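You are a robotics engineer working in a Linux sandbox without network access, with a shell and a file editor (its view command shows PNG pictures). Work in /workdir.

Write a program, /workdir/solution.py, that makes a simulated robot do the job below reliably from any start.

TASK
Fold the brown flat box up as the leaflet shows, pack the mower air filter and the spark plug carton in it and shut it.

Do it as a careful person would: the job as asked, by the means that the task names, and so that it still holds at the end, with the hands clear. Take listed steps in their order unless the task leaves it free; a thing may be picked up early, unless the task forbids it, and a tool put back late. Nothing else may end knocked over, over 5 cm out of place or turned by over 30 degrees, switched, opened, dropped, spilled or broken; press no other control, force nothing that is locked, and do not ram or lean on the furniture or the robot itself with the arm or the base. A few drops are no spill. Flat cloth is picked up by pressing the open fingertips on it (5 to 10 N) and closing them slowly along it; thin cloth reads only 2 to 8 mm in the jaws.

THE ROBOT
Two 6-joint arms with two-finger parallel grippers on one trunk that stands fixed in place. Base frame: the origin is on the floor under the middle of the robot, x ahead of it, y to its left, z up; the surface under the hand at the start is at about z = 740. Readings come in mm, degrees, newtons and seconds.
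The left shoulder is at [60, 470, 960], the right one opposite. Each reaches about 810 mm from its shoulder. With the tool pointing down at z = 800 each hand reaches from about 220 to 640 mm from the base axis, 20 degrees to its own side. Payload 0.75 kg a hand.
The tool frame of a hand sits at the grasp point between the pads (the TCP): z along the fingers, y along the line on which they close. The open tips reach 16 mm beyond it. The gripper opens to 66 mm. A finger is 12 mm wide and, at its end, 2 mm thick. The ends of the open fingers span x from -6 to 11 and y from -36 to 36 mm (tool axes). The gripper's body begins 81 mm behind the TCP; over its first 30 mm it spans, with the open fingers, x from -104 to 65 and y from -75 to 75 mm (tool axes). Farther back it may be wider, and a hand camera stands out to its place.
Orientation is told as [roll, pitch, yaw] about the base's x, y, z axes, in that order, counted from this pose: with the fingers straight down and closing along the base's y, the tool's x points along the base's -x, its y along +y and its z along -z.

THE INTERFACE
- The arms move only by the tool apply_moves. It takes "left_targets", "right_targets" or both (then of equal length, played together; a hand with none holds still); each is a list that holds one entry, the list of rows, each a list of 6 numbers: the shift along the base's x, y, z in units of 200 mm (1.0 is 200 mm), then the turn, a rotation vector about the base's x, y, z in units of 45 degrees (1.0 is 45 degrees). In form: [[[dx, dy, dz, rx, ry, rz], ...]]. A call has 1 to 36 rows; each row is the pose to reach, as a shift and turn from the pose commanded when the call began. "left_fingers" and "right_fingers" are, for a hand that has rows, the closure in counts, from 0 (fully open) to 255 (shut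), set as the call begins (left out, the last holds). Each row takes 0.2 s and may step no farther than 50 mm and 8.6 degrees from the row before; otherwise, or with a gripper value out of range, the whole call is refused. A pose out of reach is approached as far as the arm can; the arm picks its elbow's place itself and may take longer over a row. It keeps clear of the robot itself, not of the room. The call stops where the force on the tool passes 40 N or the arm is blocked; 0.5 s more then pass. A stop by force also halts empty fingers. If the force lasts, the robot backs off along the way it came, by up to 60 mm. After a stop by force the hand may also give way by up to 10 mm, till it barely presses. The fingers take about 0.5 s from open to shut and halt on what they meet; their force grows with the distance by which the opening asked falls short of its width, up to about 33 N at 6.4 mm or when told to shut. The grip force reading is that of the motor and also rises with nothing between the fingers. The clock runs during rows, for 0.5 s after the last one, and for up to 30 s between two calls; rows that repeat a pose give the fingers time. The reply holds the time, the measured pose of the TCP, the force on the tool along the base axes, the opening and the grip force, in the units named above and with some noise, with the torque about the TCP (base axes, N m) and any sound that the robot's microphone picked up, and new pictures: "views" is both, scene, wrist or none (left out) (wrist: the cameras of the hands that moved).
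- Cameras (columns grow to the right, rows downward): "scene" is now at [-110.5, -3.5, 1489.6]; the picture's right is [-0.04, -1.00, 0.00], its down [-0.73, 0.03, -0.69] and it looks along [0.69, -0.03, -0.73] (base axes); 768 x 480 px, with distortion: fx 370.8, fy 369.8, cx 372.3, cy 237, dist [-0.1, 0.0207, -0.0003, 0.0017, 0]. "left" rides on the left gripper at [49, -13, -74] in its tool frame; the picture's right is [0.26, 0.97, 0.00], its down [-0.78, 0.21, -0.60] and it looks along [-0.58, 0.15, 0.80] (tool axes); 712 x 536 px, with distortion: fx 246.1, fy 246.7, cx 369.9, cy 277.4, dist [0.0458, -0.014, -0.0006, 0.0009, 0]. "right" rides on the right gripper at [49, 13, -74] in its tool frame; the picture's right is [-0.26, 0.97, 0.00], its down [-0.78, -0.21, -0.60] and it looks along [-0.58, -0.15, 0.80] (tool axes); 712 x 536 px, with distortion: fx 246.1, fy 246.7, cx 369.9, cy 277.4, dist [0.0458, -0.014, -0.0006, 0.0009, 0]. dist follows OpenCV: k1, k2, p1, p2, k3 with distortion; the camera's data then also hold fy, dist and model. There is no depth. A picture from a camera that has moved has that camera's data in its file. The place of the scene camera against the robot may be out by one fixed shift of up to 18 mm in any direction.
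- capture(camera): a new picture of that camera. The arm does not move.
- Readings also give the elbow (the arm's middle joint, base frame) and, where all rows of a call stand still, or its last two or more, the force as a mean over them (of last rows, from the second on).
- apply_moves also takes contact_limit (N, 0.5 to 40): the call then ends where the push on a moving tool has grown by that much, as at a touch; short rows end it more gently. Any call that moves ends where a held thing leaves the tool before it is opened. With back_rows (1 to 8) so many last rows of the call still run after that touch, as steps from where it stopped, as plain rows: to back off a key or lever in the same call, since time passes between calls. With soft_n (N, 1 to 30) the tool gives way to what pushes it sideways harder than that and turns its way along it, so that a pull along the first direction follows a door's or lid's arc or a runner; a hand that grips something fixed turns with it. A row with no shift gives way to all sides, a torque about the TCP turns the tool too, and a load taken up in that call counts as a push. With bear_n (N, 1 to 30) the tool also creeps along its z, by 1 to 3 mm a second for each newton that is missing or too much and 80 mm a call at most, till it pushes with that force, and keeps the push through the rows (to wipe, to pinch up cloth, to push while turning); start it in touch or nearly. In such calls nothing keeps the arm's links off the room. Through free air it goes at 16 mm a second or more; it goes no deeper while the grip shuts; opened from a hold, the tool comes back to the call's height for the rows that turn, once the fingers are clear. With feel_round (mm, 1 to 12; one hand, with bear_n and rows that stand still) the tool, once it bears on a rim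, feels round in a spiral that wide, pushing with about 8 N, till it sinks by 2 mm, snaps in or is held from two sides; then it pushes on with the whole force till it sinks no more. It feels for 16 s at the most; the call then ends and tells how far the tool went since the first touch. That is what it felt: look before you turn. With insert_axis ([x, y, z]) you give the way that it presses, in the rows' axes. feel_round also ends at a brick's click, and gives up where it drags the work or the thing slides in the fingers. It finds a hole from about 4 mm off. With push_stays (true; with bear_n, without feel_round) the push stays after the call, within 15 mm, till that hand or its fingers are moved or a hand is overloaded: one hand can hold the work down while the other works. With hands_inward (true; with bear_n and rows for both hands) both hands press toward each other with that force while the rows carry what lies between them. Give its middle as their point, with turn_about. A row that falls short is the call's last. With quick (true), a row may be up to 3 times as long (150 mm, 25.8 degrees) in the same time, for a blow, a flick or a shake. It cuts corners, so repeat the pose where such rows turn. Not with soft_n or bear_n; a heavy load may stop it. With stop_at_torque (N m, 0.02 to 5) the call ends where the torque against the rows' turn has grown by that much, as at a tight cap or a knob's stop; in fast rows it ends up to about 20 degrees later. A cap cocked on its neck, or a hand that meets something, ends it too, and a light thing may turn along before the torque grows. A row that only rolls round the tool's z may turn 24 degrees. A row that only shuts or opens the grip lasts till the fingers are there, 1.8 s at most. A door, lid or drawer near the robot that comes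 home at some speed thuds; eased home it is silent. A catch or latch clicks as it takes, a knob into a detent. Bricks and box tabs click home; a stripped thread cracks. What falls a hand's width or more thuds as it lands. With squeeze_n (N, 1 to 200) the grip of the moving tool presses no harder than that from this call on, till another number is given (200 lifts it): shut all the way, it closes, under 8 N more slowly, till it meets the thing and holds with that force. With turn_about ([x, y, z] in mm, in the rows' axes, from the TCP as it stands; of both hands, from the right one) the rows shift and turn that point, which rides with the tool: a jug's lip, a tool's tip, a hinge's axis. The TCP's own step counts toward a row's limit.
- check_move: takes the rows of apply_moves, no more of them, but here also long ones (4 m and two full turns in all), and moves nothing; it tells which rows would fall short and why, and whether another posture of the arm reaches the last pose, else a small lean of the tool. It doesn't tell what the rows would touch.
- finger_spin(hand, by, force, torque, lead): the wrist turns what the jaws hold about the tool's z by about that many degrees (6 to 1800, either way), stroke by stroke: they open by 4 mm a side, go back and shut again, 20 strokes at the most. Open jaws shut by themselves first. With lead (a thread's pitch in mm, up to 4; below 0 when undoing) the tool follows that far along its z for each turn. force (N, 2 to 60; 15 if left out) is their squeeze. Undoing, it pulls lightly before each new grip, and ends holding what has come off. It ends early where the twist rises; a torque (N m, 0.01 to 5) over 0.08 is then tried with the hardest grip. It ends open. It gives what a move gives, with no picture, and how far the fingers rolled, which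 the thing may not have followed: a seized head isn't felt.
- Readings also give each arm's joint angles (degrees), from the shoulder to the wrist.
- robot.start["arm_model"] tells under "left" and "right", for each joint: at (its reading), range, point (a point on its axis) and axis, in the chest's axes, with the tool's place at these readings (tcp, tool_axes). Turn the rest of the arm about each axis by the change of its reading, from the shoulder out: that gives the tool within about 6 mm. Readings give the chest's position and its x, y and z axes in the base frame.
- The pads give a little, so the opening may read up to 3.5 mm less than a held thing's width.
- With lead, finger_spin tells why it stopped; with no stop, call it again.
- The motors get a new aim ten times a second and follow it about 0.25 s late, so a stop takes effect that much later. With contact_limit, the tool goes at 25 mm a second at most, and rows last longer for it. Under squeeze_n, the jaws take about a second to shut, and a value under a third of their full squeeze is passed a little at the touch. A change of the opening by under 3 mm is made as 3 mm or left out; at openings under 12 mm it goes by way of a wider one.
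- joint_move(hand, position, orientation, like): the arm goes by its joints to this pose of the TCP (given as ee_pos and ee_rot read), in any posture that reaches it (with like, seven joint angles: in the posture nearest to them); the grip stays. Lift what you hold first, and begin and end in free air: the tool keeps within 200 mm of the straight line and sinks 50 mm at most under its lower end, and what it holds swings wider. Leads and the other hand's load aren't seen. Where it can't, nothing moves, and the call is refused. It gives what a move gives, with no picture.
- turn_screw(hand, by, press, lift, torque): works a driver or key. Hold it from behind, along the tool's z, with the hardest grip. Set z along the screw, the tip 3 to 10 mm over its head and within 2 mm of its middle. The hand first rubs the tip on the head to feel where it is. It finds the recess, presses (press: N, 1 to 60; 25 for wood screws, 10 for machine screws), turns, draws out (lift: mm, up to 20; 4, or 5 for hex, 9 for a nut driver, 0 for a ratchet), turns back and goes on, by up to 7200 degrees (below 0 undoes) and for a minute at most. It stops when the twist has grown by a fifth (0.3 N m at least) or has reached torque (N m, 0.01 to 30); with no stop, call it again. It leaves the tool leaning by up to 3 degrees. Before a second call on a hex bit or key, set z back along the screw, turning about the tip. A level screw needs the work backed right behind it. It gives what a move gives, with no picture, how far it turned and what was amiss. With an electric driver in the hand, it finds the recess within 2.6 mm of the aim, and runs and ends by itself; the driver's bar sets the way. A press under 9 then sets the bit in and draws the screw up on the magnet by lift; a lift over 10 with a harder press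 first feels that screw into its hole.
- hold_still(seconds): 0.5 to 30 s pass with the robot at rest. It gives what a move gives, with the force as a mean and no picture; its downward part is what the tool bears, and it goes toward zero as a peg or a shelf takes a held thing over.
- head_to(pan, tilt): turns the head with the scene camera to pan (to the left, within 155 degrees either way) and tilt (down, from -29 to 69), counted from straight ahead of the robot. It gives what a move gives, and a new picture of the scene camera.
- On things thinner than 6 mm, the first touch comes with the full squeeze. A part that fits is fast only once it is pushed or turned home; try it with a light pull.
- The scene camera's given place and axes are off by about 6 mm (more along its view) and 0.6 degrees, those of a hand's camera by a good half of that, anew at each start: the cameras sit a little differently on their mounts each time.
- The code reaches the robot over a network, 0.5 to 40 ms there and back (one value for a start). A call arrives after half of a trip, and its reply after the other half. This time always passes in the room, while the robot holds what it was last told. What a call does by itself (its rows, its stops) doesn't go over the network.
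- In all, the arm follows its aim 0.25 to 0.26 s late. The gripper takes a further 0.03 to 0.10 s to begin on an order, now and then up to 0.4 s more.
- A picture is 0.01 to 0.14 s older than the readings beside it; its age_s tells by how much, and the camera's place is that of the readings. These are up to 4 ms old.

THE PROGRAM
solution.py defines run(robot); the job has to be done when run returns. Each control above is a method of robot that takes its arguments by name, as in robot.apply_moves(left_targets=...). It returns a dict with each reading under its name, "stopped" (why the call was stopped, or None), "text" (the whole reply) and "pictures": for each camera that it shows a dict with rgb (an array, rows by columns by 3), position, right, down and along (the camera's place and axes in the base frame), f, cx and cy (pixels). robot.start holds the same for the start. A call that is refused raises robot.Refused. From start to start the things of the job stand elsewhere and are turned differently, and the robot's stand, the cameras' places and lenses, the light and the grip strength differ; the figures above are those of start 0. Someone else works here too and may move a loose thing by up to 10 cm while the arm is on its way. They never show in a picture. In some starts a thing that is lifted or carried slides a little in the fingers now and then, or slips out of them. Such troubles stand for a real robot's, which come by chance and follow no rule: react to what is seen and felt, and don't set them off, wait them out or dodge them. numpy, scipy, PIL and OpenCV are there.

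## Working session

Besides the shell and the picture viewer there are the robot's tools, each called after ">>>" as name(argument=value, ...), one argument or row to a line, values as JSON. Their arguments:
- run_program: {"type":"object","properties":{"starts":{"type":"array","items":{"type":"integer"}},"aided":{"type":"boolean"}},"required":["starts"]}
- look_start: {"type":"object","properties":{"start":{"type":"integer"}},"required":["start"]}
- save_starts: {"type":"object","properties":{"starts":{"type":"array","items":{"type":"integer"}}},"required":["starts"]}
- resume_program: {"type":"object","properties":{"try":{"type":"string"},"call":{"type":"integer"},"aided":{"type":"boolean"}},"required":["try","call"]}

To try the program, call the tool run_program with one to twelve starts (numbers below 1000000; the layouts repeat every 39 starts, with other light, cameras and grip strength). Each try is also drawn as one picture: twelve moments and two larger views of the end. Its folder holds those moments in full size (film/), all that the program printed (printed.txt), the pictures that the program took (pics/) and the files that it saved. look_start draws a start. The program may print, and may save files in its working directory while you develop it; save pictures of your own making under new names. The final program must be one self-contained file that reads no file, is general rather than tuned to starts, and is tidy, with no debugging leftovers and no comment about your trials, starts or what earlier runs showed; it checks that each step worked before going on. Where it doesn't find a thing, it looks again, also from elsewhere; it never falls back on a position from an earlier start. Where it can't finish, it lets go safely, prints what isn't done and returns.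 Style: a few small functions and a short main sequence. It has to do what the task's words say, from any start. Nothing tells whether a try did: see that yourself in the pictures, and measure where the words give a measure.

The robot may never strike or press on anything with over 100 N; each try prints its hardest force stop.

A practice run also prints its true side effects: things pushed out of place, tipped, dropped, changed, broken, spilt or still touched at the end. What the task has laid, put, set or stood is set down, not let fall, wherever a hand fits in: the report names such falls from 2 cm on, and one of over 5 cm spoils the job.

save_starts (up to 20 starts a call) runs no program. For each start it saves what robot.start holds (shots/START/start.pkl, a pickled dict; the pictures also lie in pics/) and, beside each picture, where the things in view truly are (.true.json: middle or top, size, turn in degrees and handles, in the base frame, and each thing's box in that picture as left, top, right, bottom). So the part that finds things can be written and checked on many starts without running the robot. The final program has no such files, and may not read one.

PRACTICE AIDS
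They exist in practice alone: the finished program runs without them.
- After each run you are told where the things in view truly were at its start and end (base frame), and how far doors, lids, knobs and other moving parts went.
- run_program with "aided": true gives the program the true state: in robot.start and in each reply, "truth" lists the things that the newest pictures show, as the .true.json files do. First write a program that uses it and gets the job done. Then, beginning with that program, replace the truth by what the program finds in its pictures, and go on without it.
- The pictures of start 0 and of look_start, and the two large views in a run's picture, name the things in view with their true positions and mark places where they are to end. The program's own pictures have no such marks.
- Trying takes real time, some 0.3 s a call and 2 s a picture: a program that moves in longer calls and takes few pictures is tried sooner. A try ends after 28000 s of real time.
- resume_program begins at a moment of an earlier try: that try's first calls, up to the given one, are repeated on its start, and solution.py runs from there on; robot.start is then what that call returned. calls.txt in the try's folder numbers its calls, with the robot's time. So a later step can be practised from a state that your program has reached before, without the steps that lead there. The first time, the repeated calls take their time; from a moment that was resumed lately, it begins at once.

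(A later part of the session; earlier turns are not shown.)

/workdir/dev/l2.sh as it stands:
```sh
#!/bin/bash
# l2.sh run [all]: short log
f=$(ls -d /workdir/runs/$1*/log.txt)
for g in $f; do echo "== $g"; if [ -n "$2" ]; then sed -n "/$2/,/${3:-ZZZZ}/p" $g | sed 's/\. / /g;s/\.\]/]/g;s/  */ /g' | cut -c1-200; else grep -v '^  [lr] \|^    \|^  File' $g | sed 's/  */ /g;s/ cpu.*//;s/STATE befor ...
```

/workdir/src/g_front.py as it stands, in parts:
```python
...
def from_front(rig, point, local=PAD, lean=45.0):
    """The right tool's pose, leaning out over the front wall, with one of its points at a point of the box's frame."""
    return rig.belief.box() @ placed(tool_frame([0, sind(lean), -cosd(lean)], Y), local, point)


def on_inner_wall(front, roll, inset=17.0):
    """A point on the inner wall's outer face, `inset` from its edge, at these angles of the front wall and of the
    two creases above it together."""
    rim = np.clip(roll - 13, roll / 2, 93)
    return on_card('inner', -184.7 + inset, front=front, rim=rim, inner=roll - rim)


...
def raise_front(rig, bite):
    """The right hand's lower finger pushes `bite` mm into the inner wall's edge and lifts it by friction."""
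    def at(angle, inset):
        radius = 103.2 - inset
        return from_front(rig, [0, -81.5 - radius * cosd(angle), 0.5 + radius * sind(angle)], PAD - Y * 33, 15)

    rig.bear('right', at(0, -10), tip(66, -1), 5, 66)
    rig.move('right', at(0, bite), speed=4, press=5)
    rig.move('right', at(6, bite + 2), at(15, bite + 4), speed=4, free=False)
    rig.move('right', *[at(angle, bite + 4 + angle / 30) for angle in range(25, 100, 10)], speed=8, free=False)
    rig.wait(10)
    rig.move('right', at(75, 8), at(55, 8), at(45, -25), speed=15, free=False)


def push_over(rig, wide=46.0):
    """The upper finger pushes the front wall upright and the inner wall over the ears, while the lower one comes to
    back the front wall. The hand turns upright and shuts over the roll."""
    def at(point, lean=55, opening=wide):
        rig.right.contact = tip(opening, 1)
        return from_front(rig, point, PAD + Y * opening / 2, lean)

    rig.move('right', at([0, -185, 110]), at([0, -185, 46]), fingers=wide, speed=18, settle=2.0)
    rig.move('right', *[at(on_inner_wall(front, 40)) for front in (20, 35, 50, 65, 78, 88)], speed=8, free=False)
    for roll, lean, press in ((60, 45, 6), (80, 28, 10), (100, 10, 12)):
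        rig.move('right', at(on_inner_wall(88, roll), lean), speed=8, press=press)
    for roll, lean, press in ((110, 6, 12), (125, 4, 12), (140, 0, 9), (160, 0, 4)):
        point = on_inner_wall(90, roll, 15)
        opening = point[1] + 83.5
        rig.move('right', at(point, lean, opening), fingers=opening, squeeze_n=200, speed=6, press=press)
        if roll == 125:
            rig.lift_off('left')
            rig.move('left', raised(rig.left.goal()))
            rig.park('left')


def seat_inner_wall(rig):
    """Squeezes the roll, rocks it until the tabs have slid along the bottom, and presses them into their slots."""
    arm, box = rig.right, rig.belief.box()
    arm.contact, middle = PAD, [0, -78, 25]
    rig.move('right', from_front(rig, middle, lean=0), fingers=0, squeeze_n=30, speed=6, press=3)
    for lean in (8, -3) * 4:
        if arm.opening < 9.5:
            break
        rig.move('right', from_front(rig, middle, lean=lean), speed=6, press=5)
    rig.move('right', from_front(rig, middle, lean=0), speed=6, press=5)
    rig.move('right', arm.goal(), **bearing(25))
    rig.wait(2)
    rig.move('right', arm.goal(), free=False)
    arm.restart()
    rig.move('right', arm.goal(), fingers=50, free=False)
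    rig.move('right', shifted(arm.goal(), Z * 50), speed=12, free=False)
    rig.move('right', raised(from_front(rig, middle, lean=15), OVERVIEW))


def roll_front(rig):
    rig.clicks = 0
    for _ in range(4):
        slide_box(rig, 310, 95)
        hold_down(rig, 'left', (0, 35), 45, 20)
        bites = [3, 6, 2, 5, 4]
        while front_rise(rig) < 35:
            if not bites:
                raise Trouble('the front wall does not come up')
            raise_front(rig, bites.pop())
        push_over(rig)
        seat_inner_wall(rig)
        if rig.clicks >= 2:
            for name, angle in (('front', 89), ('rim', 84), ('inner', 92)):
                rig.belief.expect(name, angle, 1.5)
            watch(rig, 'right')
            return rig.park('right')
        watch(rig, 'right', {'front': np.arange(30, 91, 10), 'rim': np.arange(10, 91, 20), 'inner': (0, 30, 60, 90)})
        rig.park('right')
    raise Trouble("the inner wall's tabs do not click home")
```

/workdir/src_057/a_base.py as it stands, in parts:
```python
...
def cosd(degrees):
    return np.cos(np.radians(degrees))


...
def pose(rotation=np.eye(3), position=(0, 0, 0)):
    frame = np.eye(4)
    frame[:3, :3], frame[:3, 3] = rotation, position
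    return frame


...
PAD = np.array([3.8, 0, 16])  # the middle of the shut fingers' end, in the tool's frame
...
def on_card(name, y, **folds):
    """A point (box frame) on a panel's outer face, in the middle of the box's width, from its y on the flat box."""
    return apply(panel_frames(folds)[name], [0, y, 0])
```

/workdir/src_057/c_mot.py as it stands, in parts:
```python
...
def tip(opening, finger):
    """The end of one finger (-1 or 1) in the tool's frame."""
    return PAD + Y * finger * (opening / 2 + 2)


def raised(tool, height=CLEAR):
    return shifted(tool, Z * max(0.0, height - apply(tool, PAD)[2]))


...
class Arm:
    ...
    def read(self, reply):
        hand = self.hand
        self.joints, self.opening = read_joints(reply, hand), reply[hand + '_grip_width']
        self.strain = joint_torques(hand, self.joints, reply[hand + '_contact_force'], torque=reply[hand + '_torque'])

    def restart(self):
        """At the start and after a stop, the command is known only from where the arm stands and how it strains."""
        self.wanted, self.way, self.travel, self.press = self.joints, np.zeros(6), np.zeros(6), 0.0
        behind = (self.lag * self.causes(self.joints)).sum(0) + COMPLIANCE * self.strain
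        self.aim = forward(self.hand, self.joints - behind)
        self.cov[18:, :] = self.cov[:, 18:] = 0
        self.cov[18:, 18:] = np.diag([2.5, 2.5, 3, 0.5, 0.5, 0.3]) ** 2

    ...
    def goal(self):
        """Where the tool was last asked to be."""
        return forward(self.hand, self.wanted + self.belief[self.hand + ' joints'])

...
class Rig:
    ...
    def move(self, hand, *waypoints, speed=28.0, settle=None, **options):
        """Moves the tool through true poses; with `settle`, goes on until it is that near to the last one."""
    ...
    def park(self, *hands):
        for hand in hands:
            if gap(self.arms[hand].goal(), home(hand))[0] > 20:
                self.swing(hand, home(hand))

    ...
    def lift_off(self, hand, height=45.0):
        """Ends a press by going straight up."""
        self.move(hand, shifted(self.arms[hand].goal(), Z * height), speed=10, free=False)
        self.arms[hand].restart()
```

```bash
cd /workdir && grep -n "STOP" runs/058_start19/log.txt | cut -c1-260; dev/l2.sh 058_start19 'before roll_front' | sed -n 76,150p | cut -c1-170; dev/l2.sh 057_start19 | grep -n "fold_ear\|slide_box"; dev/l2.sh 057_start6 | grep -n "fold_ear\|slide_box"
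```

```text
70:STOP stopped in row 4 (right hand): the force on the tool passed its limit at 40 N (the readings are from after the stop); the commanded pose is now the me
 r [ 7 -71 50] [ 7 -48 52] e [ 6 12 31] P 4 F [ 3 4 16] w 23.7 t 992 B[317, 106, 741]0 rim=70.6 inner=25.8 front ear+=103.5 side-=86.8
STATE before seat_inner_wall call 469 clock 992.2 real 373
 r [ 8 -64 55] e [ 7 13 30] P 3 F [ 4 7 14] w 0.0 t 994 B[318, 114, 741]0 front=84.8 inner=9.8 side+=85.1 front ear+=90.5 side-=85.5 front ear-=89.6
 r [ 8 -64 55] e [ 7 13 30] P 5 F [ 3 6 14] w 0.0 t 994 front=84.1 side+=84.4 front ear+=89.6
 r [ 8 -64 53] e [ 8 12 28] P 25 F [ 4 7 30] w 0.0 t 996 B[318, 114, 742]0 front=82.8 rim=88.1 inner=8.9 side+=88.1 front ear+=88.9 side-=88.1 front ear-=89.0
 r [ 8 -68 53] e [ 7 9 28] P 0 F [ 2 1 10] w 0.0 t 1001 front=78.5 rim=90.5 inner=7.1
 r [ 10 -90 54] [ 10 -41 57] e [2 2 3] P 0 F [-3 -7 -2] w 49.8 t 1002 B[319, 160, 742]0 front=59.0 rim=54.6 inner=9.3 side+=80.9 front ear+=89.5 side-=83.7 front ear-=90.
 r [ 11 -90 102] [ 11 -40 105] e [3 3 1] P 0 F [-0 -1 -4] w 49.8 t 1004 B[319, 161, 742]0 front=53.3 rim=52.6
 r [ 4 -97 166] [ 4 -50 179] e [4 4 2] P 0 F [5 8 0] w 49.8 t 1006 
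LOOK [12, 13] BAD 179/92 27/143 [315.6 127.1 1 ] front=87 rim=8 inner=33 | TRUE B[319, 161, 742]0 !!inner=9 !!rim=53 !!front=53 cpu 12.7
LOOK [12, 13] ok 331/1 191/0 [313.6 159.9 0.6] front=53 rim=65 inner=-5 | TRUE B[319, 161, 742]0 !!inner=9 !!rim=53 cpu 12.7
 r [ 15 -583 244] [ 15 -534 244] e [-2 2 0] P 0 F [ 5 1 -0] w 49.8 t 1036 
STATE before slide_box 310 95 call 480 clock 1036.3 real 442
 l [88 22 61] [113 22 57] e [-0 -1 -0] P 0 F [ 2 -1 3] w 26.0 t 1042 
 l [84 16 33] [110 16 28] e [ 1 1 -0] P 0 F [ 1 -1 3] w 26.0 t 1043 
 l [94 15 29] [96 15 28] e [-1 0 -2] P 0 F [-3 2 3] w 2.0 t 1044 B[318, 161, 741]0
 l [ 92 -51 30] [ 94 -51 30] e [ 1 -0 -1] P 0 F [ 2 -2 -2] w 2.0 t 1047 B[316, 95, 742]-1
 l [85 14 32] [109 14 28] e [ 1 -1 -1] P 0 F [ 3 -2 -2] w 23.9 t 1048 
 l [ 91 28 109] [114 28 105] e [-0 2 -3] P 0 F [ 1 0 -4] w 23.9 t 1050 
 l [ 92 26 171] [115 26 168] e [ 1 -0 -0] P 0 F [ 0 -1 -5] w 23.9 t 1052 
LOOK [14, 15] ok 324/10 187/0 [311.2 94.5 -0.4] | TRUE B[316, 95, 742]-1 !!inner=9 !!rim=53 cpu 0.3
 l [ 1 34 35] e [ 1 -1 2] P 0 F [-3 1 4] w 0.0 t 1056 
 l [ 0 34 10] e [ 0 -1 1] P 0 F [-2 3 4] w 0.0 t 1058 
 l [ 2 33 7] e [ 2 -2 4] P 0 F [-3 2 9] w 0.0 t 1059 B[316, 94, 741]-1
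 l [ 2 32 7] e [ 2 -3 4] P 20 F [-2 1 22] w 0.0 t 1060 
 l [ 2 32 7] e [ 2 -3 4] P 20 F [-1 1 22] w 0.0 t 1061 
 r [ -0 -203 135] [ -0 -141 157] e [-0 -2 -3] P 0 F [-4 -6 -1] w 65.8 t 1065 
LOOK [16, 17] ok 298/4 127/0 [311.4 93.8 -0.3] front=49 rim=70 | TRUE B[316, 94, 741]-1 !!inner=9 !!rim=53 cpu 5.2
STATE before push_over call 498 clock 1065.3 real 482
 r [ -0 -210 10] [ 0 -184 47] e [0 1 1] P 0 F [-4 -3 4] w 45.8 t 1074 
 r [ 2 -88 50] [ 2 -62 88] e [2 1 6] P 0 F [-5 -7 8] w 45.4 t 1078 front=84.3 inner=10.0
 r [ 3 -84 51] [ 3 -53 83] e [ 3 1 10] P 6 F [-4 -6 9] w 45.1 t 1080 front=88.0 rim=49.9 front ear+=93.8 front ear-=91.5
 r [ 3 -87 51] [ 3 -47 73] e [ 3 1 11] P 10 F [-4 -8 16] w 44.9 t 1082 front=84.7 rim=52.3 inner=17.7 front ear+=89.3 front ear-=90.2
 r [ 3 -90 50] [ 3 -46 58] e [ 3 0 10] P 12 F [-2 -7 14] w 45.1 t 1084 front=79.8 rim=71.6 inner=22.9 side+=84.9 front ear+=88.1 side-=84.9 front ear-=88.1
 r [ 3 -83 50] [ 3 -43 55] e [ 3 1 14] P 12 F [ -5 -10 18] w 40.3 t 1085 front=88.8 inner=17.1 side+=85.8 front ear+=98.2 side-=85.8 front ear-=97.9
 r [ 3 -81 50] [ 3 -44 54] e [ 3 2 20] P 12 F [ -6 -13 22] w 36.7 t 1086 front=90.8 inner=18.3 front ear+=99.1 front ear-=98.8
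 l [ 1 34 44] e [ 1 -1 -4] P 0 F [ 4 -4 -5] w 0.0 t 1089 
 l [ 3 35 115] e [2 1 5] P 0 F [ 1 -2 -4] w 0.0 t 1091 
 l [ 27 309 244] e [3 2 0] P 0 F [ 2 -1 -4] w 0.0 t 1096 
 r [ 3 -79 50] [ 3 -47 52] e [ 3 4 25] P 9 F [ -7 -14 22] w 31.6 t 1097 B[316, 96, 741]-1 rim=70.9 inner=23.9 side+=86.5 side-=86.5
 r [ 5 -74 50] [ 5 -50 52] e [ 5 10 31] P 4 F [ 2 5 17] w 23.7 t 1099 B[317, 101, 741]0 rim=73.4 inner=22.5 side+=87.1 side-=87.1
STATE before seat_inner_wall call 510 clock 1098.6 real 538
 r [ 7 -68 53] e [ 6 9 28] P 3 F [ 5 8 13] w 0.0 t 1100 B[318, 107, 741]0 front=83.9 rim=83.2 inner=9.9 front ear+=89.6 back ear+=88.7 front ear-=89.6
 r [ 7 -68 53] e [ 6 9 28] P 5 F [ 4 6 15] w 0.0 t 1101 
 r [ 7 -68 52] e [ 6 10 27] P 25 F [ 2 3 31] w 0.0 t 1102 B[318, 107, 742]0 rim=96.2 inner=5.8 side+=89.9 side-=89.9
 r [ 6 -72 53] e [ 6 6 28] P 0 F [-0 -1 9] w 0.0 t 1107 front=79.3 rim=89.5 inner=7.2 side+=88.2 front ear+=89.0 side-=88.2 front ear-=88.9
 r [ 7 -96 53] [ 7 -47 55] e [0 1 1] P 0 F [-4 -8 2] w 49.1 t 1108 B[318, 126, 741]0 front=85.8 rim=72.3 inner=9.2 side+=85.5 front ear+=91.9 side-=85.5 front ear-=91.8
 r [ 6 -97 98] [ 6 -48 100] e [-1 -1 -4] P 0 F [ 0 -2 -4] w 49.4 t 1110 B[317, 138, 742]0 front=53.3 rim=55.7 side+=80.9 front ear+=89.4 side-=83.7 front ear-=90.2
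 r [ -1 -100 162] [ -1 -53 175] e [-1 1 -2] P 0 F [ 7 10 0] w 49.4 t 1112 
LOOK [18, 19] BAD 224/62 74/59 [313.8 119.6 0.6] front=75 rim=75 inner=90 | TRUE B[317, 138, 742]0 !!inner=9 !!rim=56 !!front=53 cpu 12.8
LOOK [18, 19] ok 319/0 192/0 [311.8 137.9 0.3] front=52 rim=68 inner=-4 | TRUE B[317, 138, 742]0 !!inner=9 !!rim=56 cpu 12.6
 r [ 24 -564 243] [ 24 -514 243] e [ 2 -1 -1] P 0 F [6 1 1] w 49.4 t 1143 
STATE before slide_box 310 95 call 521 clock 1142.7 real 604
 l [88 22 61] [113 22 57] e [-0 -0 -0] P 0 F [ 1 -1 3] w 26.0 t 1148 
 l [84 16 32] [109 16 28] e [ 0 1 -0] P 0 F [0 0 3] w 26.0 t 1149 
 l [94 16 29] [96 16 29] e [-1 1 -2] P 0 F [-2 3 1] w 2.1 t 1150 B[315, 138, 742]0
 l [ 93 -27 31] [ 95 -27 31] e [-0 1 0] P 0 F [-6 5 1] w 1.8 t 1152 B[314, 96, 742]-1t1 side+=79.7
 l [85 14 32] [109 15 29] e [ 1 -1 -0] P 0 F [-1 1 2] w 23.8 t 1153 B[314, 96, 742]-1
 l [ 91 27 110] [114 27 106] e [-0 0 -2] P 0 F [ 1 -0 -4] w 23.8 t 1155 
 l [ 90 28 171] [114 28 167] e [-1 1 -1] P 0 F [ 1 -1 -4] w 23.8 t 1157 
LOOK [20, 21] ok 296/1 184/1 [309.7 95.7 -0.4] | TRUE B[314, 96, 742]-1 !!inner=9 !!rim=56 cpu 0.3
 l [ 4 32 35] e [ 4 -2 1] P 0 F [-4 3 3] w 0.0 t 1161 
 l [ 1 35 9] e [ 1 -0 -0] P 0 F [-3 2 4] w 0.0 t 1163 
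 l [ 2 33 8] e [ 2 -2 4] P 0 F [-4 1 9] w 0.0 t 1164 B[314, 95, 741]-1
 l [ 2 33 7] e [ 2 -2 4] P 20 F [ 3 -1 18] w 0.0 t 1166 
 l [ 4 32 7] e [ 4 -2 4] P 20 F [-1 -0 25] w 0.0 t 1166 
 r [ -0 -202 138] [ -1 -140 160] e [-0 -1 -1] P 0 F [-4 -6 0] w 65.9 t 1170 
LOOK [22, 23] ok 266/5 115/0 [309.7 95.1 -0.3] front=49 rim=72 | TRUE B[314, 95, 741]-1 !!inner=9 !!rim=56 cpu 4.7
STATE before push_over call 538 clock 1170.5 real 641
 r [ -0 -212 8] [ -0 -185 46] e [-0 -0 0] P 0 F [-3 -1 4] w 46.1 t 1180 
 r [ 1 -88 51] [ 0 -62 88] e [1 1 7] P 0 F [-4 -7 9] w 45.4 t 1184 front=84.8 rim=54.3 inner=9.8 front ear+=92.7
 r [ 1 -84 51] [ 1 -53 83] e [ 1 1 11] P 6 F [-4 -7 9] w 45.4 t 1186 front=88.3 rim=52.4 front ear+=97.3 front ear-=92.5
 r [ 1 -87 50] [ 2 -47 72] e [ 2 0 11] P 10 F [-4 -9 17] w 45.2 t 1188 front=84.7 rim=58.3 inner=11.3 side+=80.3 front ear+=93.9 front ear-=90.2
 r [ 2 -92 49] [ 2 -47 57] e [ 2 -1 9] P 12 F [-3 -8 15] w 45.5 t 1190 front=78.5 rim=75.9 inner=20.2 side+=85.2 front ear+=92.5 side-=85.7 front ear-=88.1
 r [ 2 -83 50] [ 2 -44 55] e [ 2 0 14] P 12 F [ -5 -10 18] w 39.8 t 1191 front=89.1 rim=73.0 inner=16.2 side+=85.8 front ear+=102.2 front ear-=97.9
20:> slide_box 345 200.0 call 77 clock 145.5
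36:> slide_box 390.3963443934443 200 call 204 clock 360.2
50:> fold_ears call 323 clock 574.3
51:> slide_box 365.3963443934443 200 call 323 clock 574.3
53:> fold_ear front ear+ call 337 clock 599.5
55:> fold_ear back ear+ call 352 clock 644.6
57:> fold_ear front ear- call 369 clock 697.1
59:> fold_ear back ear- call 380 clock 736.5
62:> slide_box 310 95 call 392 clock 785.8
12:> slide_box 336.7515777330463 200.0 call 42 clock 86.0
26:> slide_box 386.09158009305344 200 call 148 clock 276.6
40:> fold_ears call 259 clock 474.8
41:> slide_box 361.09158009305344 200 call 259 clock 474.8
43:> fold_ear front ear+ call 276 clock 503.7
45:> fold_ear back ear+ call 291 clock 549.4
47:> fold_ear front ear- call 309 clock 603.4
49:> fold_ear back ear- call 320 clock 642.3
52:> slide_box 310 95 call 332 clock 692.0
```

```bash
cd /workdir
python3 - <<'E'
s=open('src/c_mot.py').read()
s=s.replace("""                arm.restart()
                row = re""","""                for each in self.arms.values() if stop else [arm]:
                    each.restart()
                row = re""")
open('src/c_mot.py','w').write(s)
s=open('src/g_front.py').read()
a=s.index('def push_over');b=s.index('def seat_inner_wall')
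s=s[:a]+'''def straddle(rig, front, roll, inset, press=0.0):
    """Backs the front wall with the right hand's lower finger while the upper one bears on the inner wall.
    Returns how far the hand stays above that pose."""
    upper, lower = on_inner_wall(front, roll, inset), on_card('front', -115, front=front) - Y
    _, across, up = upper - lower
    lean = max(np.degrees(np.arctan2(up, across)), 0)
    opening = across / cosd(lean)
    rig.right.contact = tip(opening, 1)
    tool = from_front(rig, upper, PAD + Y * opening / 2, lean)
    rig.move('right', tool, fingers=opening, squeeze_n=200, speed=7, free=False, press=press)
    return (rig.right.tool() - tool)[2, 3]


def push_over(rig, wide=53.0):
    """Pushes the front wall upright and the inner wall over the ears. The first push creases the rim, but drives the
    ears in; they are let spring back against the front wall before the inner wall is pressed past them."""
    def at(point, lean=55):
        return from_front(rig, point, PAD + Y * wide / 2, lean)

    rig.move('right', at([0, -185, 110]), at([0, -185, 50]), fingers=wide, speed=18, settle=2.0)
    rig.move('right', *[at(on_inner_wall(front, 40, 17), 52 + front / 7) for front in (25, 40, 55, 70, 86)],
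             speed=8, free=False)
    for roll, press in ((60, 6), (85, 10)):
        straddle(rig, 86, roll, 17, press)
    for front in (88, 85, 90, 87):
        for angle in (76, front):
            straddle(rig, angle, 56, 12)
        for roll, inset, press in ((75, 14, 6), (92, 16, 9), (108, 16, 12), (125, 15, 12)):
            above = straddle(rig, front, roll, inset, press)
        if above < 8:
            break
        straddle(rig, front - 5, 90, 15, 5)
    rig.lift_off('left')
    rig.move('left', raised(rig.left.goal()))
    rig.park('left')
    for roll, press in ((140, 9), (160, 4)):
        straddle(rig, 90, roll, 15, press)


'''+s[b:]
s=s.replace("def on_inner_wall(front, roll, inset=17.0)","def on_inner_wall(front, roll, inset)")
s=s.replace("bites = [3, 6, 2, 5, 4]","bites = [10, 14, 7, 12, 9]")
s=s.replace("at(6, bite + 2), at(15, bite + 4)","at(6, bite + 2), at(15, bite + 3)").replace("bite + 4 + angle / 30","bite + 3")
open('src/g_front.py','w').write(s)
E
python3 dev/dry2.py 0 4 6 19 7 2>&1 | tail; dev/m.sh 'auto(rig);rig.clicks=0;slide_box(rig,310,95);hold_down(rig,"left",(0,35),45,20)
for b in (9,12,7):
    if front_rise(rig)>35: break
    raise_front(rig,b)
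else: front_rise(rig)
push_over(rig);seat_inner_wall(rig)'
```

```text
6 1175 drag
19 1202 drag
```

>>> resume_program(
  try="057_start19",
  call=392,
  aided=true,
)

```text
start 19: the program ran to its end; ended at 942 s after 68 calls; force stops 0; side effects: none; picture: runs/059_start19/film.png
truly, at the start (base frame, mm): brown flat box middle [455.0, 212.0, 741.0], turned 11.0 degrees; mower air filter middle [493.0, -66.0, 750.0], turned 143.0 degrees; brown flat box inside top [455.0, 214.0, 743.0], turned 11.0 degrees; spark plug carton middle [347.0, -91.0, 751.0], turned -104.0 degrees; brown flat box back wall middle [434.0, 317.0, 741.0], turned to -0.0 degrees (shut 90.0, open 0.0); brown flat box left back ear middle [321.0, 293.0, 741.0], turned to 0.0 degrees (shut 90.0, open 0.0); brown flat box lid middle [414.0, 416.0, 741.0], turned to 0.0 degrees (shut 90.0, open 0.0); brown flat box left front ear middle [363.0, 84.0, 741.0], turned to -0.0 degrees (shut 90.0, open 0.0); brown flat box left lid wing middle [310.0, 398.0, 741.0], turned to 0.0 degrees (shut 90.0, open 0.0); brown flat box right back ear middle [548.0, 339.0, 741.0], turned to 0.0 degrees (shut 90.0, open 0.0); brown flat box left side middle [341.0, 189.0, 741.0], turned to 0.0 degrees (shut 90.0, open 0.0); brown flat box inner wall middle [488.0, 54.0, 741.0], turned to 0.0 degrees (shut 90.0, open 0.0); brown flat box right lid wing middle [517.0, 440.0, 741.0], turned to 0.0 degrees (shut 90.0, open 0.0); brown flat box wall top middle [482.0, 81.0, 741.0], turned to -0.0 degrees (shut 90.0, open 0.0); brown flat box front wall middle [476.0, 108.0, 741.0], turned to -0.0 degrees (shut 90.0, open 0.0); brown flat box right side middle [569.0, 236.0, 741.0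], turned to 0.0 degrees (shut 90.0, open 0.0)
truly, at the end (base frame, mm): brown flat box middle [319.0, 112.0, 742.0], turned 0.0 degrees; mower air filter middle [485.0, -287.0, 750.0], turned 90.0 degrees; brown flat box inside top [319.0, 114.0, 743.0], turned 0.0 degrees; spark plug carton middle [306.0, -286.0, 751.0], turned 90.0 degrees; brown flat box inner wall middle [319.0, 24.0, 797.0], turned to 63.9 degrees (shut 90.0, open 0.0); brown flat box wall top middle [319.0, 1.0, 784.0], turned to 40.1 degrees (shut 90.0, open 0.0); brown flat box front wall middle [319.0, 16.0, 761.0], turned to 53.4 degrees (shut 90.0, open 0.0); brown flat box right front ear middle [385.0, 33.0, 770.0], turned to 88.1 degrees (shut 90.0, open 0.0); brown flat box left front ear middle [254.0, 33.0, 769.0], turned to 88.5 degrees (shut 90.0, open 0.0); brown flat box left side middle [224.0, 112.0, 766.0], turned to 83.6 degrees (shut 90.0, open 0.0); brown flat box right side middle [414.0, 112.0, 766.0], turned to 80.8 degrees (shut 90.0, open 0.0); brown flat box right back ear middle [387.0, 191.0, 770.0], turned to 89.1 degrees (shut 90.0, open 0.0); brown flat box left back ear middle [252.0, 190.0, 769.0], turned to 90.3 degrees (shut 90.0, open 0.0); brown flat box lid flap middle [318.0, 416.0, 742.0], turned to 0.0 degrees (shut 90.0, open 0.0); brown flat box back wall middle [318.0, 218.0, 741.0], turned to -0.0 degrees (shut 90.0, open 0.0); brown flat box lid middle [318.0, 319.0, 741.0], turned to 0.0 degrees (shut 90.0, open 0.0)
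truly, parts that move: brown flat box back wall turns from 90 (shut) to 0 (open) degrees: -0 at the start, -1 to -0 on the way, -0 at the end; brown flat box left back ear turns from 90 (shut) to 0 (open) degrees: 0 at the start, 0 to 90.3 on the way, 90.3 at the end; brown flat box lid turns from 90 (shut) to 0 (open) degrees: 0 at the start, -0.1 to 0.2 on the way, 0 at the end; brown flat box left front ear turns from 90 (shut) to 0 (open) degrees: -0 at the start, -0 to 118.5 on the way, 88.5 at the end; brown flat box left lid wing turns from 90 (shut) to 0 (open) degrees: 0 at the start, 0 to 0.1 on the way, 0.1 at the end; brown flat box right back ear turns from 90 (shut) to 0 (open) degrees: 0 at the start, 0 to 89.4 on the way, 89.1 at the end; brown flat box left side turns from 90 (shut) to 0 (open) degrees: 0 at the start, 0 to 88.4 on the way, 83.6 at the end; brown flat box inner wall turns from 90 (shut) to 0 (open) degrees: 0 at the start, -0.2 to 109.9 on the way, 63.9 at the end
done
```

```bash
cd /workdir && dev/l2.sh 059_start19 'before raise_front' | cut -c1-175
```

```text
== /workdir/runs/059_start19/log.txt
STATE before raise_front 9 call 409 clock 815.3 real 43
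 r [ -0 -194 32] [ -0 -130 49] e [-0 1 2] P 0 F [1 2 2] w 65.9 t 822 
 r [ -0 -195 6] [ -0 -132 22] e [-0 -1 -1] P 0 F [ 2 2 -3] w 65.9 t 825 
 r [ 0 -195 1] [ 0 -131 18] e [ 0 -0 1] P 0 F [-0 0 3] w 65.9 t 826 
 r [ 0 -195 1] [ 0 -131 18] e [ 0 -0 0] P 5 F [ 0 -1 7] w 65.8 t 827 
 r [ 2 -184 1] [ 2 -120 17] e [ 2 -8 -0] P 5 F [ -5 -15 10] w 65.9 t 829 
 r [ 3 -180 21] [ 3 -116 36] e [ 3 -10 -4] P 0 F [ -1 -13 -4] w 65.9 t 831 B[315, 96, 741]-1 front=4.4 rim=7.0 inner=6.6
 r [ 1 -74 94] [ 1 -10 112] e [ 1 -0 3] P 0 F [ -5 -10 -1] w 65.9 t 836 front=0.6 rim=-0.3 inner=-0.2
 r [ 1 -170 94] [ 1 -107 112] e [1 2 3] P 0 F [ 5 7 -2] w 65.9 t 849 
 r [ 2 -200 141] [ 2 -138 164] e [2 1 3] P 0 F [ 4 6 -1] w 65.9 t 851 
LOOK [4, 5] ok 246/1 205/0 [310.2 95.5 -0.4] front=-1 rim=9 | TRUE B[315, 96, 741]-1 !!rim=-0 cpu 5.2
STATE before raise_front 12 call 422 clock 850.7 real 106
 r [ -0 -196 30] [ -0 -132 47] e [-0 -1 -0] P 0 F [1 2 2] w 65.9 t 858 
 r [ 1 -195 6] [ 1 -131 23] e [ 1 -0 -0] P 0 F [-2 -3 -3] w 65.9 t 861 
 r [ 1 -193 2] [ 1 -129 19] e [1 2 2] P 0 F [-2 -3 3] w 65.9 t 862 
 r [ 2 -192 1] [ 2 -129 19] e [2 2 1] P 5 F [1 1 3] w 65.9 t 863 
 r [ 2 -184 0] [ 3 -120 16] e [ 2 -11 -1] P 5 F [ -6 -18 12] w 65.9 t 865 
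 r [ 3 -180 16] [ 4 -115 31] e [ 3 -12 -8] P 0 F [ -2 -14 -4] w 65.9 t 868 B[316, 99, 741]0 front=3.7 rim=5.8 inner=5.3
 r [ 2 -76 91] [ 2 -12 108] e [ 2 -2 3] P 0 F [ -5 -10 1] w 65.9 t 872 front=85.8 rim=8.5 inner=6.4
 r [ 2 -171 94] [ 2 -107 111] e [2 1 3] P 0 F [ 5 7 -2] w 65.9 t 885 front=49.3 rim=2.6 inner=1.4
 r [ 1 -200 141] [ 2 -138 164] e [1 1 3] P 0 F [ 5 6 -2] w 65.9 t 887 
LOOK [6, 7] ok 281/1 204/2 [310.4 98.7 0 ] front=50 rim=3 | TRUE B[316, 99, 741]0 cpu 4.9
STATE before push_over call 435 clock 886.9 real 180
 r [ -2 -215 5] [ -1 -185 50] e [-2 0 -1] P 0 F [-3 -2 3] w 54.7 t 895 
 r [ 2 -91 35] [ 2 -67 85] e [ 2 -2 2] P 0 F [-3 -7 4] w 54.7 t 900 front=92.6 rim=12.6 inner=9.2 front ear+=104.7 front ear-=109.5
 r [ 2 -89 35] [ 2 -59 74] e [ 2 -3 0] P 6 F [ 0 -4 3] w 49.1 t 901 front=93.5 rim=30.3 inner=12.1 front ear+=110.6 side-=81.2 front ear-=118.5
 r [ 2 -91 35] [ 2 -53 59] e [ 2 -5 -0] P 10 F [-1 -7 9] w 45.2 t 904 rim=61.8 side+=81.2 front ear+=112.6 front ear-=114.0
 r [ 1 -91 35] [ 1 -66 84] e [1 1 2] P 0 F [-1 0 2] w 55.2 t 906 front=83.4 rim=36.9 inner=3.6 front ear+=89.4 front ear-=90.2
 r [ 2 -86 37] [ 2 -52 80] e [ 2 -1 3] P 0 F [-1 -2 -3] w 55.0 t 908 front=91.4 rim=41.4 inner=4.2 front ear+=96.8 front ear-=96.9
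 r [ 1 -89 36] [ 1 -49 66] e [ 1 -3 1] P 6 F [-4 -9 8] w 50.1 t 910 rim=48.8 inner=18.7 front ear+=98.8 front ear-=98.9
 r [ 1 -88 37] [ 1 -48 55] e [ 1 -2 2] P 9 F [-3 -8 8] w 44.2 t 912 rim=48.2 inner=41.8 side+=82.3 front ear+=97.7 side-=82.3 front ear-=97.8
 r [ 1 -89 33] [ 1 -49 42] e [ 1 -3 -2] P 12 F [-3 -8 7] w 40.6 t 914 front=90.7 rim=54.7 inner=63.2 side+=85.1 front ear+=94.5 side-=85.1 front ear-=94.5
 r [ 0 -87 32] [ -0 -50 32] e [ 0 -2 -2] P 12 F [-4 -8 5] w 36.8 t 915 rim=60.1 inner=73.2 side+=86.2 front ear+=93.0 side-=86.2 front ear-=93.0
 l [ 1 31 45] e [ 1 -1 -3] P 0 F [ 4 -2 -5] w 0.0 t 918 B[316, 100, 741]0 front=89.7 rim=61.2 front ear+=92.3 front ear-=92.3
 l [ 3 33 114] e [2 2 4] P 0 F [-1 -0 -5] w 0.0 t 919 
 l [ 29 305 246] e [3 3 2] P 0 F [ 1 -1 -3] w 0.0 t 925 B[316, 99, 741]0 front=88.5 front ear+=90.9 front ear-=90.9
STOP stopped in row 4 (right hand): the held thing left the tool; the commanded pose is now the measured one
 r [ -1 -83 26] [ -1 -52 26] e [-1 1 -1] P 9 F [-2 -4 5] w 30.4 t 927 front=90.4 inner=81.5 side+=86.8 front ear+=92.7 side-=86.8 front ear-=92.7
 r [ -1 -80 22] [ -1 -58 22] e [-1 4 2] P 4 F [ 5 13 -0] w 22.0 t 928 B[316, 103, 742]0 front=88.5 rim=63.7 inner=94.5 front ear+=89.5 front ear-=89.5
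STATE before seat_inner_wall call 451 clock 928.3 real 249
 r [ 0 -81 21] [ 0 -72 21] e [ 0 1 -4] P 3 F [ 4 8 -3] w 8.5 t 930 B[317, 101, 742]0 front=90.0 rim=70.3 inner=109.8 side+=88.3 side-=88.3
 r [ 0 -81 21] [ 0 -73 21] e [ 0 1 -4] P 5 F [ 1 4 -3] w 8.5 t 930 
 r [ 1 -80 17] [ 1 -72 17] e [ 1 2 -8] P 25 F [-3 -5 28] w 8.3 t 933 
 r [ 3 -77 17] [ 3 -69 17] e [ 3 5 -8] P 0 F [1 2 3] w 8.3 t 937 B[318, 105, 742]0t1 back=-1.0
 r [ 3 -97 16] [ 3 -46 18] e [-0 1 0] P 0 F [-1 0 -1] w 50.3 t 938 B[318, 108, 742]0 front=58.4 rim=40.1 inner=64.0 back=-0.0 side+=80.9 front ear+=88.1 side-=83.7 front ear-=
 r [ 3 -99 66] [ 3 -48 67] e [-0 -1 -1] P 0 F [-1 -2 -4] w 50.3 t 940 B[319, 112, 742]0 front=53.4
 r [ 1 -100 163] [ 1 -52 177] e [1 2 0] P 0 F [6 9 0] w 50.3 t 942 
DONE
STATE before end call 459 clock 942.4 real 274
PEEK [8] 
```

```bash
cd /workdir && for r in 038 040 041; do ls -d runs/$r*; cat runs/$r*/log.txt 2>/dev/null | tail -22 | sed 's/\. / /g;s/\.\]/]/g;s/  */ /g' | cut -c1-230; done
```

```text
runs/038_start4
PEEK 6 607.2 [309.0, 122.0, 741.0] 1 t0 front=89.7 rim=84.6 inner=13.5 side+=89.9 front ear+=104.1 back ear+=88.9 side-=89.9 front ear-=104.5 back ear-=89.2
STATE f calls 26 clock 607.2
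r tips [ 6.1 -86.4 36.7] [ 6.3 -45.6 42.6] z [ 0.1 8.2 -56.7] err [ 2.3 -3.1 2.4] P 12 F [ -7 -17 13] w 41.2 1.0 t 608.7
PEEK 7 608.7 [309.0, 122.0, 741.0] 1 t0 front=84.6 rim=92.1 inner=16.1 side+=91.7 front ear+=98.2 back ear+=88.9 side-=91.7 front ear-=98.5 back ear-=89.2
r tips [ 6.3 -85.6 36.8] [ 6.5 -45.1 41.5] z [ 0.4 6.6 -56.9] err [ 2.5 -0.6 8.8] P 12 F [ -8 -18 18] w 40.7 10.9 t 610.0
PEEK 8 610.0 [309.0, 122.0, 741.0] 1 t0 front=85.0 rim=89.4 inner=20.8 side+=91.7 front ear+=98.1 back ear+=88.9 side-=91.7 front ear-=98.3 back ear-=89.2
l tips [ 0.9 32.2 48.8] z [ 0.1 -40.7 -40.3] err [ 0.8 -0 -2 ] P 0 F [ 4 -2 -5] w 0.0 23.4 t 612.2
l tips [ 35.3 282.3 243.4] z [ -0 0.6 -57.3] err [ 1.7 2.6 -0.6] P 0 F [-5 1 -3] w 0.0 23.4 t 617.7
r tips [ 7 -80.5 28.6] [ 7.1 -48.6 29.1] z [ 0.6 0.8 -57.3] err [3.1 3.1 3.3] P 9 F [-1 -3 7] w 31.9 0.4 t 619.5
PEEK 9 619.5 [310.0, 127.0, 741.0] 1 t0 front=87.8 rim=92.3 inner=43.2 side+=90.4 front ear+=90.4 back ear+=88.9 side-=90.4 front ear-=90.3 back ear-=89.2
stopped stopped in row 4 (right hand): the held thing left the tool; the commanded pose is now the measured one
r tips [ 5.3 -81.2 22.8] [ 5.4 -58.9 23.1] z [ 0.3 0.7 -57.3] err [1.5 2.4 3.7] P 4 F [-2 -4 3] w 22.3 3.0 t 622.9
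PEEK 10 622.9 [309.0, 124.0, 741.0] 1 t0 front=88.7 rim=97.0 inner=56.8 side+=90.0 front ear+=89.5 back ear+=88.9 side-=90.0 front ear-=89.5 back ear-=89.2
r tips [ 6.2 -80.5 23.1] [ 6.2 -62.9 23.5] z [ 0.7 1.3 -57.3] err [2.2 5.9 6.3] P 0 F [ 5 14 -2] w 17.6 27.3 t 624.0
[]
PEEK 11 624.0 [310.0, 125.0, 742.0] 1 t0 front=88.8 rim=93.1 inner=67.5 side+=89.9 front ear+=89.5 back ear+=88.8 side-=89.9 front ear-=89.5 back ear-=89.2
r tips [ 6.8 -86.2 24.8] [ 6.8 -56.3 25.5] z [ 0.7 1.4 -57.3] err [2.8 6.3 8.2] P 0 F [-0 1 -2] w 29.9 0.8 t 625.1
PEEK 12 625.1 [310.0, 121.0, 742.0] 1 t0 front=88.0 rim=91.4 inner=51.2 side+=89.3 front ear+=89.5 back ear+=88.8 side-=89.3 front ear-=89.5 back ear-=89.2
r tips [ 7.9 -90.4 112.3] [ 8 -59.8 112.7] z [ 0.4 0.7 -57.3] err [4 2.7 2.5] P 0 F [-1 -2 -4] w 30.6 2.6 t 627.3
LOOK 13 right 0 [309.3 120.1 0.6] rim=4 inner=-1 side+=80 front ear+=88 back ear+=89 side-=81 front ear-=90 back ear-=89 | TRUE [312.0, 107.0, 807.0] 1 t14 front=86.4 rim=82.7 inner=49.3 back=1.8 lid=1.8 side+=89.1 front ear+=89.3
 cheat 0 [312 107 1]
STATE g calls 43 clock 627.3
runs/040_start4
PEEK 2 20 25 640.0 [311.0, 135.0, 742.0] 1 t0 front=89.6 rim=81.0 inner=99.4 side+=88.8 back ear+=88.8 side-=88.8 front ear-=89.6 back ear-=89.2
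r tips [ 8.1 -72.4 25.7] [ 8.1 -63.4 25.6] z [ 1.2 -0.8 -57.3] err [-1.5 -1.5 -4.6] P 25 F [ 5 9 23] w 9.0 13.4 t 643.4
 said []
PEEK 3 14 25 643.4 [311.0, 134.0, 742.0] 1 t0 front=89.6 rim=81.0 inner=99.4 side+=88.8 back ear+=88.8 side-=88.8 front ear-=89.6 back ear-=89.2
r tips [ 5.1 -76.3 1.8] [ 5.2 -66.9 1.4] z [ 0.7 -2 -57.3] err [ -4.3 -4.9 -28.7] P 25 F [-4 -6 22] w 9.4 8.9 t 646.9
 said []
PEEK 4 10 25 646.9 [311.0, 131.0, 741.0] 1 t0 front=90.3 rim=81.9 inner=98.5 side+=88.9 back ear+=88.7 side-=88.9 front ear-=89.8 back ear-=89.1
r tips [ 5.3 -75.6 1.6] [ 5.3 -67 1.3] z [ 0.6 -2.2 -57.3] err [ -4.1 -4.6 -28.8] P 25 F [ -9 -16 28] w 8.6 29.4 t 650.3
 said []
PEEK 5 30 25 650.3 [311.0, 131.0, 741.0] 1 t0 front=90.5 rim=81.9 inner=98.5 side+=88.9 back ear+=88.7 side-=88.9 front ear-=90.0 back ear-=89.1
Traceback: limit [64.7 65.5 33.1 -1.1 82.1 64.9] [65.1 72.3 19.4 -2.2 91.4 64.9] [319.3 57.1 786.1]
Traceback (most recent call last):
 File "solution.py", line 1049, in run
 try: main(rig)
 ~~~~^^^^^
 File "solution.py", line 996, in main
 rig.move('right', about(p,X,a)@T, speed=6, **bearing(20));said(rig)
 ~~~~~~~~^^^^^^^^^^^^^^^^^^^^^^^^^^^^^^^^^^^^^^^^^^^^^^^^^
 File "solution.py", line 648, in move
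 raise Trouble(f'the {hand} arm cannot follow its path')
<run_path>.Trouble: the right arm cannot follow its path

runs/041_start4
r tips [ 3.1 -79.8 2.1] [ 3.2 -71.3 1.7] z [ 0.1 -3 -57.2] err [-2.1 -4.3 -3.4] P 0 F [ 8 14 4] w 8.5 29.9 t 654.0
 said []
r tips [ 3.2 -84.5 2.7] [ 3.3 -68 1.8] z [ 0.1 -3.1 -57.2] err [-2.1 -5 -3.1] P 0 F [ 4 10 2] w 16.6 0.6 t 654.9
 said []
PEEK 0 654.9 [308.0, 129.0, 741.0] 1 t0 front=89.5 rim=81.4 inner=97.7 side+=88.9 front ear+=89.6 back ear+=88.7 side-=88.9 back ear-=89.1
r tips [ 3.3 -89.1 3.1] [ 3.3 -64.7 1.8] z [ 0 -3.3 -57.2] err [-2 -5.6 -2.9] P 0 F [-1 -1 1] w 24.5 0.1 t 656.0
 said []
PEEK 1 656.0 [309.0, 131.0, 742.0] 1 t0 front=89.5 rim=81.4 inner=97.7 side+=88.9 front ear+=89.6 back ear+=88.7 side-=88.9 back ear-=89.1
r tips [ 3.6 -97.2 3.9] [ 3.8 -57.2 1.7] z [ 0 -3.2 -57.2] err [-1.6 -5.9 -2.5] P 0 F [ 5 10 6] w 40.1 0.1 t 657.2
 said []
PEEK 2 657.2 [309.0, 136.0, 741.0] 1 t0 front=89.5 rim=81.4 inner=97.7 side+=88.9 front ear+=89.6 back ear+=88.7 side-=88.9 back ear-=89.1
r tips [ -0.1 -122.7 75.5] [ 0 -82.4 72.2] z [ -0.8 -4.6 -57.1] err [ -4.9 -10.8 -21.5] P 0 F [ 4 10 -2] w 40.5 0.2 t 659.3
 said []
PEEK 3 659.3 [307.0, 120.0, 742.0] 1 t0 front=89.5 rim=81.4 inner=97.6 side+=88.9 front ear+=89.6 back ear+=88.7 side-=88.9 back ear-=89.1
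PEEK 4 659.3 [307.0, 120.0, 742.0] 1 t0 front=89.5 rim=81.4 inner=97.6 side+=88.9 front ear+=89.6 back ear+=88.7 side-=88.9 back ear-=89.1
```

```bash
cd /workdir && for r in 039 040; do cat runs/$r*/log.txt 2>/dev/null | grep -v Traceback | head -24 | sed 's/\. / /g;s/\.\]/]/g;s/  */ /g;s/back ear.=[0-9.]*//g' | cut -c1-170; echo; done; grep -n -i "click" runs/04[01]*/calls.txt runs/04[01]*/printed.txt runs/039*/calls.txt | cut -c1-300 | head
```

```text
l tips [ 1.5 31 49.5] z [ 0.5 -40.7 -40.3] err [ 1.4 0.3 -1.3] P 0 F [ 4 -3 -5] w 0.0 24.0 t 609.3
l tips [ 34.2 279.7 243.7] z [ 0.1 0.3 -57.3] err [ 0.6 1.6 -0.3] P 0 F [-5 1 -2] w 0.0 23.5 t 614.9
r tips [ 7.8 -82.4 41.8] [ 7.9 -36.1 42.5] z [ 0.4 0.8 -57.3] err [3.9 2 3.7] P 12 F [ -4 -10 12] w 46.3 0.0 t 616.6
PEEK 0 616.6 [312.0, 132.0, 741.0] 1 t0 front=87.4 rim=91.9 inner=14.0 side+=91.6 front ear+=99.5  side-=91.6 front ear-=100.4 
r tips [ 7.7 -78.9 40.4] [ 7.9 -37.5 41.1] z [ 0.7 1 -57.3] err [ 3.8 5.2 11.4] P 12 F [-0 0 15] w 41.4 0.0 t 617.9
PEEK 1 617.9 [311.0, 130.0, 741.0] 1 t0 front=87.6 rim=90.1 inner=18.3 side+=91.6 front ear+=99.3  side-=91.6 front ear-=99.8 
r tips [ 7.8 -78 39.3] [ 7.9 -38.2 40.6] z [ 1.1 1.9 -57.3] err [ 3.7 8.3 18.2] P 12 F [ 3 8 16] w 39.8 11.2 t 619.2
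PEEK 2 619.2 [312.0, 130.0, 741.0] 1 t0 front=87.7 rim=89.4 inner=20.1 side+=91.6 front ear+=98.9  side-=91.6 front ear-=99.1 
r tips [ 8.2 -75.7 36.9] [ 8.4 -42.3 38.4] z [ 1.2 2.6 -57.2] err [ 4.2 10.4 20.7] P 12 F [ 4 9 15] w 33.5 10.3 t 620.9
PEEK 3 620.9 [311.0, 132.0, 741.0] 1 t0 front=88.3 rim=83.6 inner=34.3 side+=91.6 front ear+=97.8  side-=91.6 front ear-=97.9 
STATE f2 calls 10 clock 620.9
r tips [ 8.7 -72 31.2] [ 8.7 -57.2 32 ] z [ 1.5 3.1 -57.2] err [ 4.5 12.5 19.6] P 5 F [ 5 14 10] w 14.8 29.7 t 622.2
 said []
PEEK 4 622.2 [311.0, 135.0, 742.0] 1 t0 front=88.7 rim=94.6 inner=65.4 side+=90.0 front ear+=89.5  side-=90.0 front ear-=89.5 
r tips [ 8.4 -73.8 31.1] [ 8.5 -58 30.2] z [ 1 -3.1 -57.2] err [ 4.4 11.3 18.7] P 5 F [ -5 -11 13] w 15.8 29.3 t 623.8
 said []
PEEK 5 623.8 [311.0, 134.0, 741.0] 1 t0 front=88.8 rim=94.7 inner=65.3 side+=89.9 front ear+=89.5  side-=90.0 front ear-=89.5 
r tips [ 8.9 -72.5 31.4] [ 8.9 -61.8 33 ] z [ 1.4 8.6 -56.6] err [ 4.7 10.1 20.1] P 5 F [ 4 5 11] w 10.8 29.9 t 625.7
 said []
PEEK 6 625.7 [311.0, 134.0, 742.0] 1 t1 front=89.2 rim=72.8 inner=99.3 back=-1.1 side+=88.6 front ear+=89.5  side-=88.6 front ear-=89.5 
r tips [ 8.8 -72.1 31.1] [ 8.8 -60.9 30.5] z [ 1.1 -3.1 -57.2] err [ 4.7 10.7 18.8] P 5 F [ -5 -12 15] w 11.2 30.3 t 627.6
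 said []
PEEK 7 627.6 [311.0, 134.0, 741.0] 1 t0 front=90.5 rim=70.4 inner=101.9 side+=88.2 front ear+=91.2  side-=88.2 front ear-=91.2 
r tips [ 9.8 -73 30.1] [ 9.8 -64.7 31.3] z [ 1.2 8.1 -56.7] err [ 5.6 8.5 18.6] P 5 F [ 2 5 11] w 8.3 30.0 t 629.6

r tips [ 9.2 -71.1 30 ] [ 9.2 -62.8 30 ] z [ 1.2 -0.4 -57.3] err [-0.4 -0.7 -0.2] P 12 F [-0 -3 16] w 8.3 29.9 t 632.7
 said []
PEEK 0 30 12 632.7 [311.0, 135.0, 742.0] 1 t0 front=89.9 rim=72.1 inner=108.0 side+=88.4  side-=88.4 front ear-=89.6 
r tips [ 9.1 -71.1 29 ] [ 9.2 -62.5 28.9] z [ 1.3 -0.5 -57.3] err [-0.5 -0.5 -1.3] P 25 F [ 7 13 35] w 8.6 29.9 t 636.5
 said []
PEEK 1 30 25 636.5 [311.0, 135.0, 742.0] 1 t0 front=89.8 rim=80.8 inner=99.7 side+=88.8  side-=88.8 front ear-=89.6 
r tips [ 8.7 -71.9 28.9] [ 8.7 -63.3 28.8] z [ 1.2 -0.8 -57.3] err [-0.9 -1.2 -1.4] P 25 F [-0 -1 25] w 8.6 19.5 t 640.0
 said []
PEEK 2 20 25 640.0 [311.0, 135.0, 742.0] 1 t0 front=89.6 rim=81.0 inner=99.4 side+=88.8  side-=88.8 front ear-=89.6 
r tips [ 8.1 -72.4 25.7] [ 8.1 -63.4 25.6] z [ 1.2 -0.8 -57.3] err [-1.5 -1.5 -4.6] P 25 F [ 5 9 23] w 9.0 13.4 t 643.4
 said []
PEEK 3 14 25 643.4 [311.0, 134.0, 742.0] 1 t0 front=89.6 rim=81.0 inner=99.4 side+=88.8  side-=88.8 front ear-=89.6 
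r tips [ 5.1 -76.3 1.8] [ 5.2 -66.9 1.4] z [ 0.7 -2 -57.3] err [ -4.3 -4.9 -28.7] P 25 F [-4 -6 22] w 9.4 8.9 t 646.9
 said []
PEEK 4 10 25 646.9 [311.0, 131.0, 741.0] 1 t0 front=90.3 rim=81.9 inner=98.5 side+=88.9  side-=88.9 front ear-=89.8 
r tips [ 5.3 -75.6 1.6] [ 5.3 -67 1.3] z [ 0.6 -2.2 -57.3] err [ -4.1 -4.6 -28.8] P 25 F [ -9 -16 28] w 8.6 29.4 t 650.3
 said []
PEEK 5 30 25 650.3 [311.0, 131.0, 741.0] 1 t0 front=90.5 rim=81.9 inner=98.5 side+=88.9  side-=88.9 front ear-=90.0 
 File "solution.py", line 1049, in run
 try: main(rig)
 ~~~~^^^^^
 File "solution.py", line 996, in main
 rig.move('right', about(p,X,a)@T, speed=6, **bearing(20));said(rig)
 ~~~~~~~~^^^^^^^^^^^^^^^^^^^^^^^^^^^^^^^^^^^^^^^^^^^^^^^^^
```

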